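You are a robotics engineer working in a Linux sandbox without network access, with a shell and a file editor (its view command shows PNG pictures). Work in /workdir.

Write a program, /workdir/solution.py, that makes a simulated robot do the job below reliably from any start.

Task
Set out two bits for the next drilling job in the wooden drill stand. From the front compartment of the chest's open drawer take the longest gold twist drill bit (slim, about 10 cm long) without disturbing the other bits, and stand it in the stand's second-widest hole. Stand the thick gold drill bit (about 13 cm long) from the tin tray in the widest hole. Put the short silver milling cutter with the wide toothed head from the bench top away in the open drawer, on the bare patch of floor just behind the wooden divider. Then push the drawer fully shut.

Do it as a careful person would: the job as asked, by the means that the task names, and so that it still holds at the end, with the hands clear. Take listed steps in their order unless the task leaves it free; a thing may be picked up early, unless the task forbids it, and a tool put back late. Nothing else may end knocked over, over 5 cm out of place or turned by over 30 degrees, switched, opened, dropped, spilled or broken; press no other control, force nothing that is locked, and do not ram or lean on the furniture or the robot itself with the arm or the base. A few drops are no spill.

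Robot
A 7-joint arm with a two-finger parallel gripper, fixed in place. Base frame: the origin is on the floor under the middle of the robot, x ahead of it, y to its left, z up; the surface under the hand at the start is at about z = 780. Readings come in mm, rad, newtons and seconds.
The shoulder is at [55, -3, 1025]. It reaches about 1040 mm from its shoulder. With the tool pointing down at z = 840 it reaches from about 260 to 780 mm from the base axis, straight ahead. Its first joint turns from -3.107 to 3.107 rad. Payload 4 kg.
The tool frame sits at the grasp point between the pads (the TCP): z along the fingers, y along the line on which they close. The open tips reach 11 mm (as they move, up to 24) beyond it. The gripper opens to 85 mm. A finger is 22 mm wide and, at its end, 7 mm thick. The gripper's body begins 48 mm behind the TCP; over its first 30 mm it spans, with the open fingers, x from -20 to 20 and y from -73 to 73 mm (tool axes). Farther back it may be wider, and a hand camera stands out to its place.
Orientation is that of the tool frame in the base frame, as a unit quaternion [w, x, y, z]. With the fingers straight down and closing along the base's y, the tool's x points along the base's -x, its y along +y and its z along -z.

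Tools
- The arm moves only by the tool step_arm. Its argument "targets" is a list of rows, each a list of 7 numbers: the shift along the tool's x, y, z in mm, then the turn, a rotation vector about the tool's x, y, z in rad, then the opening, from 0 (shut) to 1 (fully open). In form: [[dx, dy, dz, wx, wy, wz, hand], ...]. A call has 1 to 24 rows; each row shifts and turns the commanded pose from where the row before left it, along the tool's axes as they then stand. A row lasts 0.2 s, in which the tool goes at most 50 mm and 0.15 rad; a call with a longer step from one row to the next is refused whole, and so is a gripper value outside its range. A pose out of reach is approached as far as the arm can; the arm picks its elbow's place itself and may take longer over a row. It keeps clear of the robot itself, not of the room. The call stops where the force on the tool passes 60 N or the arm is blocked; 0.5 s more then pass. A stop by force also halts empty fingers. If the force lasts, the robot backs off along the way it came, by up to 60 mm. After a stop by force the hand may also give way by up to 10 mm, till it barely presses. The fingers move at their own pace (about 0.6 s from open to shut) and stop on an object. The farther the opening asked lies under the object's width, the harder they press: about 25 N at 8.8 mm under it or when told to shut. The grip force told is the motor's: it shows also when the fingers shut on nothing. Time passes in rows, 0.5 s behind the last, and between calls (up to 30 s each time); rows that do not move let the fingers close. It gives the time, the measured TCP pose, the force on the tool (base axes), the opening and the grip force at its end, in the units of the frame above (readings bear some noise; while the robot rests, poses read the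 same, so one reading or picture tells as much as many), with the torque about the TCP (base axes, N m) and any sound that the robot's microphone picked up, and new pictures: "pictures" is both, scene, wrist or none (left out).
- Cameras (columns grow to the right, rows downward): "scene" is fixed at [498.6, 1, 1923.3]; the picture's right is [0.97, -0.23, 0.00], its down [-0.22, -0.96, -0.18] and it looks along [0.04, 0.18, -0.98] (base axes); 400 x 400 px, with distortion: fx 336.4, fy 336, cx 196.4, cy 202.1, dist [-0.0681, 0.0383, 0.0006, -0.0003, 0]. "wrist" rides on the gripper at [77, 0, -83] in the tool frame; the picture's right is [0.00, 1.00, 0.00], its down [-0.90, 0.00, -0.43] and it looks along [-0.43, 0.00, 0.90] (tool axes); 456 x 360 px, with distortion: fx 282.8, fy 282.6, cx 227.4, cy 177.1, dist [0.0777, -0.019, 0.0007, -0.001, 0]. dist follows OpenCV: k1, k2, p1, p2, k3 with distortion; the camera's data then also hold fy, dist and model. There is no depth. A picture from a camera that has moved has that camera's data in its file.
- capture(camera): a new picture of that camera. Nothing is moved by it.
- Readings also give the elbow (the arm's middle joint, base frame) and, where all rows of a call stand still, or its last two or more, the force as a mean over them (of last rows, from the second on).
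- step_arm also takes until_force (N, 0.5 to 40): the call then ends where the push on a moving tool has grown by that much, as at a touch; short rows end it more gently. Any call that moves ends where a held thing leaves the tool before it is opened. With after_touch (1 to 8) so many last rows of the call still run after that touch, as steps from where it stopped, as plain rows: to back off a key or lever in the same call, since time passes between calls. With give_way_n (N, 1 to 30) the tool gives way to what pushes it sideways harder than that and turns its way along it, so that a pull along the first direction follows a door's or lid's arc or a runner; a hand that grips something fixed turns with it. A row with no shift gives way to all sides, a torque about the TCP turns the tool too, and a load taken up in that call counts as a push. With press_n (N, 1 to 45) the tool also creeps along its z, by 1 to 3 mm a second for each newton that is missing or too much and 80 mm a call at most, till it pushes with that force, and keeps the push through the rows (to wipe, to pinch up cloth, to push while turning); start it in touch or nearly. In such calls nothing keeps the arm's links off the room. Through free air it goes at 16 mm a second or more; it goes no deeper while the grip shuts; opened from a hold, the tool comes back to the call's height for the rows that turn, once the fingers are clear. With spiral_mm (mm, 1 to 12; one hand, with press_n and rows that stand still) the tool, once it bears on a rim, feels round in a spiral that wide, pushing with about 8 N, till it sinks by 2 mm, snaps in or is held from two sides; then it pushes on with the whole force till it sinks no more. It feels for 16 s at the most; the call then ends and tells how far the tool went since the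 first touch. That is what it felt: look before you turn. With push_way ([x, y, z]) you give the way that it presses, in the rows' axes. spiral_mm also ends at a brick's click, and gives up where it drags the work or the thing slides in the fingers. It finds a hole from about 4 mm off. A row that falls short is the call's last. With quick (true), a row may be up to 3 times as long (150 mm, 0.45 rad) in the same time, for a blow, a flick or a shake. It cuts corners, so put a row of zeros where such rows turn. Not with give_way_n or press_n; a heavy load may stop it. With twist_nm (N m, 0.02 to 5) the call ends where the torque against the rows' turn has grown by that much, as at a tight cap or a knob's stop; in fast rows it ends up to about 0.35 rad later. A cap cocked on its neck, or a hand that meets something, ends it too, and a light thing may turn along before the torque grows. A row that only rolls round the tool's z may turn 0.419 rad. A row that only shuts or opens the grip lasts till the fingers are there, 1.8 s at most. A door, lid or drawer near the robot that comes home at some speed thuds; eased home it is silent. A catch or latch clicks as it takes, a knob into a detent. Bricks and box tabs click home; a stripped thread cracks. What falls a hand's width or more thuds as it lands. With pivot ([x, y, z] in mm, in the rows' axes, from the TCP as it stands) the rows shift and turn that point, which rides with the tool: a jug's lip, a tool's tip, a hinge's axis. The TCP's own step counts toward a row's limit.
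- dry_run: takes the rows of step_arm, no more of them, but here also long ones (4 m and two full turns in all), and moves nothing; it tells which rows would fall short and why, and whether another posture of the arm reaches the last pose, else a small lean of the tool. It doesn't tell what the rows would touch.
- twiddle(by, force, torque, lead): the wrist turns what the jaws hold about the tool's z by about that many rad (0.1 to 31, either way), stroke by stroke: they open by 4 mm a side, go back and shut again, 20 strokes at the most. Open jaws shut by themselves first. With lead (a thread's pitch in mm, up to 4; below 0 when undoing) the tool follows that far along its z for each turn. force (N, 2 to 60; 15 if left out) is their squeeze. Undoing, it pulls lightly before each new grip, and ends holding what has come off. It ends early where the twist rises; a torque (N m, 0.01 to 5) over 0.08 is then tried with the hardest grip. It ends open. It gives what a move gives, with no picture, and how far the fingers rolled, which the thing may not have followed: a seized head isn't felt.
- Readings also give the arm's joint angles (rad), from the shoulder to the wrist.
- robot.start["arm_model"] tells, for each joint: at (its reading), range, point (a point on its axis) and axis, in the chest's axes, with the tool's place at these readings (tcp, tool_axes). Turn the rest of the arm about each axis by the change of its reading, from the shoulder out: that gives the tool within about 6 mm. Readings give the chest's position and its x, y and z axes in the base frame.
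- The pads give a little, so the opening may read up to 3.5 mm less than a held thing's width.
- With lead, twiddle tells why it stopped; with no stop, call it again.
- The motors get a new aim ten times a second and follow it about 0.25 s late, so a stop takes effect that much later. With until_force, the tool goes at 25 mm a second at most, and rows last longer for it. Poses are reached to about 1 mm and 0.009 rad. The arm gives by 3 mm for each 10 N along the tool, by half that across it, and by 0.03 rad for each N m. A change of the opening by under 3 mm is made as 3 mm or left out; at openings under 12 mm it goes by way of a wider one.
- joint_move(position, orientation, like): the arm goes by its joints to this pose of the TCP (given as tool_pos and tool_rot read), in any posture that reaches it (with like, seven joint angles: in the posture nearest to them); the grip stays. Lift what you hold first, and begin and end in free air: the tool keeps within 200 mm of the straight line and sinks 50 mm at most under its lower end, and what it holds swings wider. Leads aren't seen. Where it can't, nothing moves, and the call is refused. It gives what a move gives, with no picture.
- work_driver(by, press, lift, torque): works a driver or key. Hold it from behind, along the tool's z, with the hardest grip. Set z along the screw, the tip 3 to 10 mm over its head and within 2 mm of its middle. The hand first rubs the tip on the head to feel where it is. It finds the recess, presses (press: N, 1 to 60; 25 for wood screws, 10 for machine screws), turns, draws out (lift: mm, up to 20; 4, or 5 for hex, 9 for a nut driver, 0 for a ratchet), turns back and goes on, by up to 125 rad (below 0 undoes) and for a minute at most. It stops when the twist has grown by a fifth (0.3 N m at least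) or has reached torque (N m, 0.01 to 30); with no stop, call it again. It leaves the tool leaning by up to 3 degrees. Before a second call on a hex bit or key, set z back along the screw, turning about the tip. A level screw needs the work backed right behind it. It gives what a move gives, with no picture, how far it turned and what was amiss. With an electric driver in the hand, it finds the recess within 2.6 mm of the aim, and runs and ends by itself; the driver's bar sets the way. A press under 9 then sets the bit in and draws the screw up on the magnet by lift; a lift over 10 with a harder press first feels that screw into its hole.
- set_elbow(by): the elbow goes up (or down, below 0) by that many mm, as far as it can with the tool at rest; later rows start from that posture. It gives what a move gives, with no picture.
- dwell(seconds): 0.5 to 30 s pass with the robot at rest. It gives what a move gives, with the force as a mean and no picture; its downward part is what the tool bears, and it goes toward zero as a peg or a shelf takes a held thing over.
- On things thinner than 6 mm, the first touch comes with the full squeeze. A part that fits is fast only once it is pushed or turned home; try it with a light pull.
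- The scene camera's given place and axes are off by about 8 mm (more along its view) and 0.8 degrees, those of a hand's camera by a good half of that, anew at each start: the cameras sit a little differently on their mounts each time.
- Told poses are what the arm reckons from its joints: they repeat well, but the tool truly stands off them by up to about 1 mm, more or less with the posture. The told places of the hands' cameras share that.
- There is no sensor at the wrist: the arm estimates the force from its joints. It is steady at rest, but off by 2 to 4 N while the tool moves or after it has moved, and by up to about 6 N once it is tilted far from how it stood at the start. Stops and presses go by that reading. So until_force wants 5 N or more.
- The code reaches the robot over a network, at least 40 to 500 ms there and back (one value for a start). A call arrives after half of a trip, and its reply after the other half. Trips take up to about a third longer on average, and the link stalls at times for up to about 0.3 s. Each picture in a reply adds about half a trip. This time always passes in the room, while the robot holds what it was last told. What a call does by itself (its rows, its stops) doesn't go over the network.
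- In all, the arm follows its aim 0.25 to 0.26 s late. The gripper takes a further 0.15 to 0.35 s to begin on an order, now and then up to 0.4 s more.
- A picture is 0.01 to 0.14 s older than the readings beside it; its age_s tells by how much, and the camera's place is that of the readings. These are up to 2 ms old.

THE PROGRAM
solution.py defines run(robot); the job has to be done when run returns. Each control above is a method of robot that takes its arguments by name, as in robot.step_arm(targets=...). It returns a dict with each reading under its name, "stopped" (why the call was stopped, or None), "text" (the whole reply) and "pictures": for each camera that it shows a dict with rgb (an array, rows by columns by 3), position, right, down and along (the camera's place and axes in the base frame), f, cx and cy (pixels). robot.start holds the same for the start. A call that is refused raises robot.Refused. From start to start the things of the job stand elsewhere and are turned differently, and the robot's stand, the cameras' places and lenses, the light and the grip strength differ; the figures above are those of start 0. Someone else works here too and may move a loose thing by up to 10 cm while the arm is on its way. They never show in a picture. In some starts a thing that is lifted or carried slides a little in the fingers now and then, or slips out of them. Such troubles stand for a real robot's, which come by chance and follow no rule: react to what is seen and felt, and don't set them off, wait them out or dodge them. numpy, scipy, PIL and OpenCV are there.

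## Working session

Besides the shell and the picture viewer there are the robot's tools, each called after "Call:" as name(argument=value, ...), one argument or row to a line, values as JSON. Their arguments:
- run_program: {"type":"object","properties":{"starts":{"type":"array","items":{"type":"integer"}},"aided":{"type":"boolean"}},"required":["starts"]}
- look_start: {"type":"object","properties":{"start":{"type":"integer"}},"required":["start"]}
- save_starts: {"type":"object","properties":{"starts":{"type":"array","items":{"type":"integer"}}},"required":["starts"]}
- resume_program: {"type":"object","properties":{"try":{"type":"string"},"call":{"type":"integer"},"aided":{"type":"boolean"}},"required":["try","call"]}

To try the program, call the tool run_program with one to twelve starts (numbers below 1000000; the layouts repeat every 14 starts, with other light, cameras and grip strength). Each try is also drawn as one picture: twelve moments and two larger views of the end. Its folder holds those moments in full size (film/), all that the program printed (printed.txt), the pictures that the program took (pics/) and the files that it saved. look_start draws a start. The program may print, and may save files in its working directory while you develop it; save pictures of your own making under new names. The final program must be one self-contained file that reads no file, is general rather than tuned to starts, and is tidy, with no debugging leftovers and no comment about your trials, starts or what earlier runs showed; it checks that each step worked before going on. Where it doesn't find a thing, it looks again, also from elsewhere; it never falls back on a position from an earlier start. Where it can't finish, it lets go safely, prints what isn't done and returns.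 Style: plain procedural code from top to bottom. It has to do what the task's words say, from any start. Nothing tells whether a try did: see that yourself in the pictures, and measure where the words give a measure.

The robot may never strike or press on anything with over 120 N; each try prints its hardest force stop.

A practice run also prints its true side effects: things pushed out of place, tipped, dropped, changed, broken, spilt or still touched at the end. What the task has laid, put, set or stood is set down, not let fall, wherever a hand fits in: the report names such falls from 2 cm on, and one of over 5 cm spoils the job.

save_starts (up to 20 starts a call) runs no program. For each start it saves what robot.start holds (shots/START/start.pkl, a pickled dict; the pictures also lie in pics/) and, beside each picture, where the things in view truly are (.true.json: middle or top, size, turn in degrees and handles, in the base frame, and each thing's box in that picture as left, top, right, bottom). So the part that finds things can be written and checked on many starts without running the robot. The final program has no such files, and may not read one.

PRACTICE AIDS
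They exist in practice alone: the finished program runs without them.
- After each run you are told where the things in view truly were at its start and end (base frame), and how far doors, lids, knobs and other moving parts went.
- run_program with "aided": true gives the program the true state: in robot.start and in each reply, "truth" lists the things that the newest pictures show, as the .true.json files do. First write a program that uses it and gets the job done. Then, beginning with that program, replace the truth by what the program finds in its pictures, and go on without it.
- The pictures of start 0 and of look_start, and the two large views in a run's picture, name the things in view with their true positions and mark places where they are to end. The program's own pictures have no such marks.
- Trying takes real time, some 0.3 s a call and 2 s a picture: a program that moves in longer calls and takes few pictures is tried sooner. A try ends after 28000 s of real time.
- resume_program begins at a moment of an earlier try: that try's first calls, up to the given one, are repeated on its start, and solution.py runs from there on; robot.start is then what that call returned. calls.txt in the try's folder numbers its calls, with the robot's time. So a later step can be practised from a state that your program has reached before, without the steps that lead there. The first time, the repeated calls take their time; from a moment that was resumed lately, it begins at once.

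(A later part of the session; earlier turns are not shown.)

Call:
run_program(
  starts=[0],
  aided=true,
)

```text
start 0: the program ran to its end; ended at 120 s after 71 calls; force stops 0; side effects: none; picture: runs/012_start0/film.png
truly, at the start (base frame, mm): 6.8 mm twist drill bit middle [556.0, 261.0, 1015.0], turned -42.0 degrees; 8 mm hole of the drill stand top [402.0, 415.0, 790.0], turned -77.0 degrees; used 10 mm twist drill bit middle [584.0, -112.0, 789.0], turned -84.0 degrees; 10 mm hole of the drill stand top [408.0, 385.0, 790.0], turned -77.0 degrees; T-slot mill middle [337.0, 145.0, 788.0], turned -55.0 degrees; drill drawer back compartment top [672.0, 172.0, 1005.0], turned -90.0 degrees; drill drawer middle [639.0, 200.0, 1051.0], slid to 232.0 (shut 0.0, open 285.0); thread tap middle [556.0, 96.0, 1010.0], turned -4.0 degrees; spotting drill middle [548.0, 126.0, 1009.0], turned 4.0 degrees; end mill middle [562.0, 115.0, 1007.0], turned 8.0 degrees; spotting drill middle [567.0, 137.0, 1009.0], turned -1.0 degrees; stub drill bit middle [560.0, 162.0, 1013.0], turned 7.0 degrees; thread tap middle [593.0, 105.0, 1007.0], turned 9.0 degrees; transfer punch middle [571.0, 151.0, 1006.0], turned -171.0 degrees; thread tap middle [592.0, 115.0, 1007.0], turned 9.0 degrees; centre drill middle [599.0, 100.0, 1007.0], turned 5.0 degrees
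truly, at the end (base frame, mm): 6.8 mm twist drill bit middle [403.0, 415.0, 837.0], turned -8.0 degrees; 8 mm hole of the drill stand top [402.0, 415.0, 790.0], turned -77.0 degrees; used 10 mm twist drill bit middle [584.0, -112.0, 789.0], turned -84.0 degrees; 10 mm hole of the drill stand top [408.0, 385.0, 790.0], turned -77.0 degrees; T-slot mill middle [337.0, 145.0, 788.0], turned -55.0 degrees; drill drawer back compartment top [672.0, 172.0, 1005.0], turned -90.0 degrees; drill drawer middle [639.0, 200.0, 1051.0], slid to 232.0 (shut 0.0, open 285.0); 5 mm twist drill bit middle [388.0, 473.0, 833.0], turned -133.0 degrees; 4 mm twist drill bit middle [382.0, 502.0, 827.0], turned 36.0 degrees; drill stand middle [395.0, 444.0, 800.0], turned -77.0 degrees; 4.5 mm twist drill bit middle [568.0, 316.0, 1007.0], turned 1.0 degrees; 3.5 mm twist drill bit middle [566.0, 311.0, 1007.0], turned 1.0 degrees; 5 mm twist drill bit middle [567.0, 307.0, 1007.0], turned 1.0 degrees; 3.5 mm twist drill bit middle [566.0, 295.0, 1007.0], turned 4.0 degrees; 5.5 mm twist drill bit middle [569.0, 300.0, 1008.0], turned 4.0 degrees; 5.5 mm twist drill bit middle [568.0, 284.0, 1008.0], turned 9.0 degrees
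truly, parts that move: drill drawer slides from 0 (shut) to 285 (open) mm: 232 at the start, 232 to 232 on the way, 232 at the end
    raise Failed("there is no clear way for the arm")
<run_path>.Failed: there is no clear way for the arm
```

```bash
cd /workdir; cat runs/012_start0/debug.txt; wc -l dev/p*.py dev/dbg.py
```

```text
   27 drawer 0.34 [ 475.26  199.61 1139.  ] 0.83 [-3.18 -2.05  3.38  0.02 -0.01 -0.03]
   33 drawer [ 475.01  199.25 1139.  ] -0.12 234.0
   33 stand 0.65 [398.49 442.55 820.  ] -77.3 1.0
   33 patch 159.0 -35.0 48.0
   33 recognise slim gold bit 0.68 [ 556.18  262.64 1015.  ]
   33    shank 2.14 1.12
   36 plan {'about': 0, 'lean': -10, 'side': 10, 'shift': array([0., 0., 0.]), 'unlean': 20, 'cost': np.float64(5.6)} 13 [ 0.54  0.48  0.    0.76  0.12  1.68 -1.26]
   41 recognise slim gold bit 0.64 [ 555.44  263.31 1015.  ]
   41    shank 1.74 1.34
   49 fit 0 [ 555.01  262.66 1013.96] -41.2 2.4 3.93 0.68
   55 fit 1 [ 554.6   262.85 1013.1 ] -41.2 3.6 3.85 0.67
   61 fit 2 [ 554.08  263.49 1012.66] -41.4 3.4 3.75 0.45
   61 true [556.0, 261.0, 1015.0] -42.0
   67 grip [ 0.17 -0.07 -0.1 ] 6.8
   78 hold 10.5 3.5 0.97 [277.7  148.94]
   78 stand 0.64 [397.25 442.76 820.  ] -77.2 1.0
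   78 standing -5 13 [ 1.52  0.85  0.    1.88 -1.68 -1.42  0.42]
   93 hole [-0.36  0.98] 4.23 1.0
   95 hold 10.0 3.5 0.9 [278.09 148.41]
   95 butt -9.17 [0.   0.   0.13 0.13 0.13 0.12 0.11 0.09 0.07]
   99 STOP stopped in row 9: the force on the tool changed by as much as was asked; the commanded pose now lies on the row's line, as far along as the tool got
   99 settle [14.27  4.71 -0.43] [-2.22  0.72  0.21 -0.15 -0.29]
  101 hole [ 0.1  -0.18] 4.29 1.0
  104 over [ 0.09 -0.35  7.99]
  106 over [0.04 0.29 3.2 ]
  109 STOP stopped in row 13: the force on the tool changed by as much as was asked; the commanded pose now lies on the row's line, as far along as the tool got
  109 depth True 30.18 [ 2.8 -0.8  2.2]
  118 recognise thick gold bit 0.33 [ 587.98 -113.46  787.  ]
  118    shank 1.19 0.16
  120 plan {'about': 0, 'lean': -10, 'side': 0, 'shift': array([0., 0., 0.]), 'unlean': 0, 'cost': np.float64(0.0)} 20 [-0.31  0.65  0.    1.2  -0.17  1.36 -1.17]
Traceback (most recent call last):
  File "solution.py", line 1280, in run
    try: _run(robot)
         ~~~~^^^^^^^
  File "solution.py", line 1245, in run
    take(next(sightings(kind, bench_views, drawer_views)))
    ~~~~^^^^^^^^^^^^^^^^^^^^^^^^^^^^^^^^^^^^^^^^^^^^^^^^^^
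  File "solution.py", line 1037, in take
    travel(plan.joints)
    ~~~~~~^^^^^^^^^^^^^
  File "solution.py", line 405, in travel
    for stop in route(here, goal):
                ~~~~~^^^^^^^^^^^^
  File "solution.py", line 326, in route
    raise Failed("there is no clear way for the arm")
<run_path>.Failed: there is no clear way for the arm
   92 dev/p0_head.py
  322 dev/p1_arm.py
  191 dev/p2_see.py
  255 dev/p3_find.py
  387 dev/p4_job.py
   45 dev/plane.py
   37 dev/dbg.py
 1329 total
```

```bash
cd /workdir/dev; cat p0_head.py p1_arm.py
```

```text
"""Set two drill bits in the stand, put the cutter away in the drawer and shut the drawer.

Lengths are in mm and, unless a name says otherwise, in the robot's base frame. A pose is a
pair (position of the TCP, rotation matrix of the tool). Everything is found with the hand camera.
"""
import heapq
import itertools
from types import SimpleNamespace as Record

import cv2
import numpy as np
from scipy.ndimage import gaussian_filter, map_coordinates
from scipy.optimize import least_squares
from scipy.spatial.transform import Rotation

UP = np.array([0.0, 0.0, 1.0])
BASE = Record(origin=np.zeros(3), axes=np.eye(3))
BENCH, BENCH_EDGE = 780.0, 190.0

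# The hand, in the tool frame.
CAMERA_PLACE = np.array([77.0, 0.0, -83.0])
CAMERA_AXES = np.array([[0.0, -0.90296, -0.42972], [1.0, 0.0, 0.0], [0.0, -0.42972, 0.90296]])
FULL_OPENING = 85.0
FINGER_HALF_WIDTH = 11.0

# The drawer, in its own frame: origin at the middle of the front panel's upper outer edge,
# x into the drawer, y to the left, z up.
PANEL_TOP, PANEL_HALF_WIDTH, PANEL_HEIGHT = BENCH + 359.0, 130.5, 142.0
INNER_FRONT, INNER_HALF_WIDTH, RIM, FLOOR = 22.0, 120.0, -4.0, -134.0

# The stand: a block with a row of five holes.
STAND_LENGTH, STAND_WIDTH, STAND_HEIGHT = 150.0, 50.0, 40.0
HOLE_PITCH, HOLE_DEPTH, HOLE_RADII = 30.0, 30.0, (5.2, 4.2, 3.45)

# The things to move. Lengths along them count from the butt, the end of the shank; a thing's frame
# has its origin in its middle and x towards its tip or head. jaws is the opening to take it with.
SLIM = Record(name="slim gold bit", length=95.0, radius=3.4, girth=4.0, shank=27.0, grip_at=57.0, jaws=17.0, hole=1, least_score=0.45)
THICK = Record(name="thick gold bit", length=133.0, radius=5.0, girth=5.5, shank=50.0, grip_at=62.0, jaws=22.0, hole=0, least_score=0.28)
CUTTER = Record(name="milling cutter", length=68.0, radius=6.0, girth=10.0, grip_at=33.0, jaws=26.0, least_score=0.18)
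GRIP_DEPTH = 4.5  # from the fingertips' ends to the axis of what they hold

W = Record()  # the robot, its latest readings and what is known of the room


class Failed(Exception):
    """A step did not work."""


# ---------------------------------------------------------------- geometry

def unit(v):
    return v / np.linalg.norm(v, axis=-1, keepdims=True)


def turn(axis, degrees):
    return Rotation.from_rotvec(np.radians(degrees) * np.asarray(axis, float)).as_matrix()


def rotation_vector(matrix):
    return Rotation.from_matrix(matrix).as_rotvec()


def heading_of(v):
    return np.degrees(np.arctan2(v[1], v[0]))


def level(heading):
    return turn(UP, heading)[:, 0]


def attitude(heading, lean=0.0, side=0.0):
    """Fingers down and camera towards the heading; lean swings the fingers that way, side across it."""
    return turn(UP, heading) @ np.diag([1.0, -1.0, -1.0]) @ turn([1, 0, 0], side) @ turn([0, 1, 0], lean)


def tip_reach(opening):
    """How far the fingertips stand beyond the TCP; they swing on an arc as they close."""
    return -32.5 + np.sqrt(57.0 ** 2 - (opening / 2 - 5.8) ** 2)


def to_base(frame, local):
    return frame.origin + np.asarray(local, float) @ frame.axes.T


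def to_local(frame, points):
    return (np.asarray(points, float) - frame.origin) @ frame.axes



def hole_place(hole):
    """Where a hole, counted from the widest, lies in the stand's frame."""
    return np.array([(2 - hole) * HOLE_PITCH, 0.0, 0.0])

# ---------------------------------------------------------------- the arm and its clearance

def arm_model(start):
    model, chest = start["arm_model"], np.array(start["chest position"])
    axes = np.array(start["chest axes"]).T
    return Record(at=np.array(model["at"]), range=np.array(model["range"]),
                  points=np.array(model["point"]) @ axes.T + chest, axes=unit(np.array(model["axis"]) @ axes.T),
                  tcp=axes @ model["tcp"] + chest,
                  tool=Rotation.from_matrix(axes @ np.array(model["tool_axes"]).T).as_matrix())


def forward(joints):
    """TCP, tool axes, joint points and joint axes for a stack of postures."""
    joints = np.atleast_2d(joints)
    count = len(joints)
    own = Rotation.from_rotvec(((joints - W.arm.at)[..., None] * W.arm.axes).reshape(-1, 3))
    own = own.as_matrix().reshape(count, 7, 3, 3)
    rot, shift = np.tile(np.eye(3), (count, 1, 1)), np.zeros((count, 3))
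    points, axes = np.zeros((count, 7, 3)), np.zeros((count, 7, 3))
    for i in range(7):
        points[:, i] = rot @ W.arm.points[i] + shift
        axes[:, i] = rot @ W.arm.axes[i]
        rot = rot @ own[:, i]
        shift = points[:, i] - rot @ W.arm.points[i]
    return rot @ W.arm.tcp + shift, rot @ W.arm.tool, points, axes


def solve_posture(position, rot, seed):
    """The elbow-up posture near the seed that reaches the pose, or None."""
    joints, used = np.array(seed, float), [0, 1, 3, 4, 5, 6]
    joints[0] -= joints[2]
    joints[2] = 0.0
    for _ in range(30):
        tcp, tool, points, axes = (part[0] for part in forward(joints))
        error = np.r_[(position - tcp) / 300, rotation_vector(rot @ tool.T)]
        if np.abs(error).max() < 1e-3:
            return joints if joints[3] > 0 else None
        jacobian = np.vstack([np.cross(axes, tcp - points).T / 300, axes.T])[:, used]
        step = jacobian.T @ np.linalg.solve(jacobian @ jacobian.T + 1e-4 * np.eye(6), error)
        joints[used] += step * min(1.0, 0.6 / np.abs(step).max())
    return None


def joint_margin(joints):
    return min((joints - W.arm.range[:, 0]).min(), (W.arm.range[:, 1] - joints).min())


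def postures(position, rot):
    """The postures (wrist flipped or not) that reach the pose within the joints' ranges."""
    wrist = position - 309.0 * rot[:, 2] - W.arm.points[0]
    joints = solve_posture(position, rot, [np.arctan2(wrist[1], wrist[0]), 0.4, 0, 1.4, 0.1, 1.0, 0])
    if joints is None:
        return []
    flipped = joints + [0, 0, 0, 0, np.pi, -2 * joints[5], np.pi]
    wrapped = [(q + np.pi) % (2 * np.pi) - np.pi for q in (joints, flipped)]
    return [q for q in wrapped if joint_margin(q) > 0.06]


def hand_balls(opening):
    """Balls (x, y, z, radius) in the tool frame that cover the hand, save for its fingertips."""
    half = opening / 2
    balls = [(0, 0, z, r) for z, r in ((-88, 40), (-120, 39), (-155, 39), (-190, 39), (-225, 39), (-265, 45), (-309, 55))]
    balls += [(84, 0, -100, 20), (60, 0, -120, 15), (66, 0, -152, 15)]
    for s in (-1, 1):
        balls += [(66, 33 * s, -152, 15), (-52, 10 * s, -96, 9), (-52, 10 * s, -119, 9)]
        for x in (-7, 7):
            balls += [(x, s * (53 + half / 4), -72, 11), (x, s * (36 + half / 2), -50, 12), (x, s * (17 + half), -27, 12)]
    return np.array(balls, float)


def tip_balls(opening, held):
    """Balls that cover the fingertips and what they hold."""
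    half, reach = opening / 2, tip_reach(opening)
    balls = [(x * wide, s * (half + out), reach - back, r) for x in (-1, 1) for s in (-1, 1)
             for wide, out, back, r in ((7, 3, 4, 4), (4, 6, 16, 7.5), (4, 6, 28, 7.5))]
    if held is not None:
        balls += [(*(held.butt + s * held.along), held.kind.girth) for s in np.linspace(0, held.kind.length, 12)]
    return np.array(balls, float)


def chest_boxes(hollow):
    """The chest as boxes (frame, low corner, high corner); hollow leaves the drawer's inside free."""
    if W.drawer is None:
        return []
    wide, gap = PANEL_HALF_WIDTH, W.drawer.out
    parts = [((gap, -150, 6), (gap + 400, 150, 270)), ((gap, -150, -400), (gap + 400, 150, -PANEL_HEIGHT)),
             ((gap - 33, -65, 88), (gap, 65, 100)),  # the handle of the drawer above
             ((-33, -65, -59), (0, 65, -47))]  # the drawer's own handle
    if hollow:
        parts += [((0, -wide, -PANEL_HEIGHT), (INNER_FRONT, wide, RIM)),
                  ((0, -wide, -PANEL_HEIGHT), (gap + 400, -INNER_HALF_WIDTH, RIM)),
                  ((0, INNER_HALF_WIDTH, -PANEL_HEIGHT), (gap + 400, wide, RIM))]
    else:
        parts += [((0, -wide, -PANEL_HEIGHT), (gap + 400, wide, 0))]
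    return [(W.drawer, low, high) for low, high in parts]


def obstacles(working):
    """What no part of the hand may touch, and the surfaces that its fingertips may touch at work."""
    walls, floors = chest_boxes(hollow=working), [(BASE, (-2000, -2000, 0), (2000, 2000, BENCH + 12))]
    if W.drawer is not None:
        walls.append((W.drawer, (W.drawer.out, -2000, -400), (2000, 2000, -120)))  # things at the back of the bench
        floors.append((W.drawer, (0, -PANEL_HALF_WIDTH, -PANEL_HEIGHT), (600, PANEL_HALF_WIDTH, FLOOR + 25)))
    if W.stand is not None:
        corner = np.array([STAND_LENGTH / 2, STAND_WIDTH / 2, 0])
        floors.append((W.stand, -corner - STAND_HEIGHT * UP, corner))
        walls += [(W.stand, hole_place(hole) - (4, 4, 0), hole_place(hole) + (4, 4, height)) for hole, height in W.standing.items()]
    return walls, floors


def ball_clearance(centres, radii, boxes):
    gaps = np.full(centres.shape[:-1], np.inf)
    for frame, low, high in boxes:
        local = to_local(frame, centres)
        outside = np.maximum(np.array(low) - local, local - np.array(high))
        distance = np.linalg.norm(np.maximum(outside, 0), axis=-1) + np.minimum(outside.max(-1), 0)
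        gaps = np.minimum(gaps, distance - radii)
    return gaps.min()


def hand_clearance(tcp, tool, opening, held, working):
    """Least distance of the hand from the room, over a stack of poses."""
    walls, floors = obstacles(working)
    parts = ((hand_balls(opening), walls + floors), (tip_balls(opening, held), walls if working else walls + floors))
    return min(ball_clearance(tcp[:, None] + np.einsum("nij,kj->nki", tool, balls[:, :3]), balls[:, 3], boxes)
               for balls, boxes in parts)


def forearm_clearance(joints):
    points = forward(joints)[2]
    centres = points[:, None, 3] + np.linspace(0, 1, 7)[:, None] * (points[:, None, 5] - points[:, None, 3])
    return ball_clearance(centres, 52.0, sum(obstacles(False), []))


def clearance(joints):
    """Least distance of the arm, with the hand as it is, from the room, over a stack of postures."""
    tcp, tool, _, _ = forward(joints)
    return min(hand_clearance(tcp, tool, W.opening, W.held, False), forearm_clearance(joints))


def between(poses):
    """The poses and some on the straight ways between them, as stacks of positions and axes."""
    tcp, tool = [poses[0][0]], [poses[0][1]]
    for (here, axes), (position, rot) in zip(poses, poses[1:]):
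        shares = np.arange(1, 4)[:, None] / 3
        tcp += list(here + shares * (position - here))
        tool += list(axes @ Rotation.from_rotvec(shares * rotation_vector(axes.T @ rot)).as_matrix())
    return np.array(tcp), np.array(tool)


def follow(joints, poses):
    """The postures that the arm passes from this one through the poses, or None if it can't."""
    path = [joints]
    for position, rot in poses:
        joints = solve_posture(position, rot, joints)
        if joints is None or joint_margin(joints) < 0.04 or joints[5] * path[0][5] < 0.04 or np.abs(joints - path[-1]).max() > 1:
            return None
        path.append(joints)


def choose(plans, opening, held=None):
    """The plan that leaves hand and arm the most room for its cost, with the posture that it begins in.

    A plan holds poses, of which the first lies in free air, and a cost in mm of room.
    """
    for plan in plans:
        tcp, tool = between(plan.poses)
        plan.room = min(hand_clearance(tcp, tool, opening, held, True), hand_clearance(tcp[:1], tool[:1], opening, held, False), 20)
    best, best_score = None, -np.inf
    for plan in sorted((plan for plan in plans if plan.room > 0), key=lambda plan: plan.cost - plan.room):
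        if plan.room - plan.cost <= best_score:
            break
        for joints in postures(*plan.poses[0]):
            path = follow(joints, plan.poses)
            if path is None or forearm_clearance(path) < 15:
                continue
            cramped = max(0.3 - min(map(joint_margin, path)), 0) + max(0.4 - np.abs(path[:, 5]).min(), 0)
            score = plan.room - plan.cost - 40 * cramped - 4 * (joints[5] * W.joints[5] < 0) - 3 * (abs(joints[4]) > 2)
            if score > best_score:
                best, best_score, plan.joints = plan, score, joints
    if best is None:
        raise Failed("the arm has no room there")
    return best


def leg_length(start, goal):
    return np.linalg.norm((goal - start) * [2, 2, 1, 2, 1, 1, 0.3]) + 0.3


def leg_risk(start, goal, wanted):
    """Endless if a leg is not clear of the room; else the more, the nearer it takes a load to the bench's edge."""
    path = np.linspace(start, goal, int(np.abs(goal - start).max() / 0.05) + 2)
    if clearance(path) < wanted:
        return np.inf
    return 0.0 if W.held is None else max(BENCH_EDGE + 110 - forward(path)[0][:, 0].min(), 0) / 40


def route(start, goal):
    """Postures that lead clear of the room from start to goal, by way of raised postures if need be.

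    The wrist is bent over to its other side only in the plane of the arm, where it does so smoothly.
    """
    wanted = min(25.0, clearance(np.array([start, goal])) - 3)
    flips = start[5] * goal[5] < 0
    if not flips and leg_risk(start, goal, wanted) == 0:
        return [goal]
    stops = [start, goal]
    if start[5] > 0 or goal[5] > 0:
        ends = [q for q in (start, goal) if q[5] > 0]
        for middle in np.linspace(ends[0], ends[-1], 3 if len(ends) == 2 else 1):
            for shoulder, elbow, wrist in ((-0.3, 1.55, 1.4), (-0.25, 1.9, 1.2), (0.1, 1.9, 0.8), (0.1, 1.2, 1.4), (0.4, 1.4, 1.1)):
                stops += [np.array([middle[0], shoulder, 0, elbow, bend, wrist, middle[6]]) for bend in (0.0, middle[4])]
    if flips or start[5] < 0:
        for azimuth in (0.85, 1.1, 1.4, -0.7):
            stops += [np.array([azimuth, 0.15, 0, 2.0, 0, wrist, 0]) for wrist in (0.45, -0.45)]
    stops = stops[:2] + [q for q in stops[2:] if clearance(q) >= wanted]
    queue, done = [(0.0, [0], True)], set()
    while queue:
        cost, way, checked = heapq.heappop(queue)
        if way[-1] in done or cost == np.inf:
            continue
        if not checked:
            heapq.heappush(queue, (cost + leg_risk(stops[way[-2]], stops[way[-1]], wanted), way, True))
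            continue
        if way[-1] == 1:
            return [stops[i] for i in way[1:]]
        done.add(way[-1])
        a = stops[way[-1]]
        for i, b in enumerate(stops):
            if i not in done and (a[5] * b[5] > 0 or np.allclose(np.delete(a, 5), np.delete(b, 5))):
                heapq.heappush(queue, (cost + leg_length(a, b), way + [i], False))
    raise Failed("there is no clear way for the arm")


# ---------------------------------------------------------------- moving

def note(reply):
    """Keep the readings. The camera's place is the finer record of the pose, so it is preferred."""
    w, x, y, z = reply["tool_rot"]
    W.rot = Rotation.from_quat([x, y, z, w]).as_matrix()
    W.position = np.array(reply["tool_pos"]) + W.offset
    W.joints, W.opening = np.array(reply["joint angles"]), reply["opening"]
    W.force, W.stopped = np.array(reply["ft_force"]), reply["stopped"]
    picture = (reply.get("pictures") or {}).get("wrist")
    if picture is not None:
        W.rot = told_axes(picture) @ CAMERA_AXES.T
        W.position = picture["position"] - W.rot @ CAMERA_PLACE
        W.offset += 0.3 * (W.position - reply["tool_pos"] - W.offset)
    return reply


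def told_axes(picture):
    return Rotation.from_matrix(np.array([picture["right"], picture["down"], picture["along"]]).T).as_matrix()


def still_rows(count):
    return [[0.0] * 6 + [W.hand]] * count


def set_opening(opening):
    W.hand = float(np.clip(opening / FULL_OPENING, 0, 1))
    note(W.robot.step_arm(targets=still_rows(3)))


def move_through(poses, speed=200.0, **options):
    """Go straight from pose to pose. Tells whether a touch or a stop ended the move."""
    rows, here, axes = [], W.position, W.rot
    for position, rot in poses:
        shift, swing = position - here, rotation_vector(axes.T @ rot)
        count = int(np.ceil(max(np.linalg.norm(shift) / (0.2 * speed), np.linalg.norm(swing) / 0.13, 1)))
        for i in range(count):
            between = axes @ Rotation.from_rotvec(swing * i / count).as_matrix()
            rows.append([*(between.T @ shift / count).tolist(), *(swing / count).tolist(), W.hand])
        here, axes = position, rot
    for i in range(0, len(rows), 24):
        if note(W.robot.step_arm(targets=rows[i:i + 24], **options))["stopped"]:
            return True
    return False


def move(position, rot=None, speed=200.0, **options):
    return move_through([(position, W.rot if rot is None else rot)], speed, **options)


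def glide_through(poses, speed=200.0):
    """A move through free air, which has to arrive."""
    if move_through(poses, speed):
        raise Failed(f"the arm was stopped: {W.stopped}")
    if np.linalg.norm(W.position - poses[-1][0]) > 6:
        raise Failed("the arm did not reach its pose")


def glide(position, rot=None, speed=200.0):
    glide_through([(position, W.rot if rot is None else rot)], speed)


def jump(joints):
    """Go to a posture by the joints. Tells whether the arm found a way."""
    tcp, tool, _, _ = forward(joints)
    x, y, z, w = Rotation.from_matrix(tool[0]).as_quat().tolist()
    try:
        reply = W.robot.joint_move(position=(tcp[0] - W.offset).tolist(), orientation=[w, x, y, z], like=joints.tolist())
    except W.robot.Refused:
        return False
    return not note(reply)["stopped"]


def travel(goal):
    """Go through free air to a posture: the tool follows the way that an even turn of the joints gives it."""
    here, poses = W.joints, []
    for stop in route(here, goal):
        tcp, tool, _, _ = forward(np.linspace(here, stop, 30))
        length = np.linalg.norm(np.diff(tcp, axis=0), axis=1).max() / 38
        angle = Rotation.from_matrix(tool[:-1].transpose(0, 2, 1) @ tool[1:]).magnitude().max() / 0.125
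        tcp, tool, _, _ = forward(np.linspace(here, stop, int(29 * max(length, angle)) + 2)[1:])
        poses += zip(tcp, tool)
        here = stop
    glide_through(poses)
    if abs(W.joints[2]) > 0.2 and abs(W.joints[1]) > 0.2:
        note(W.robot.set_elbow(by=100))
```

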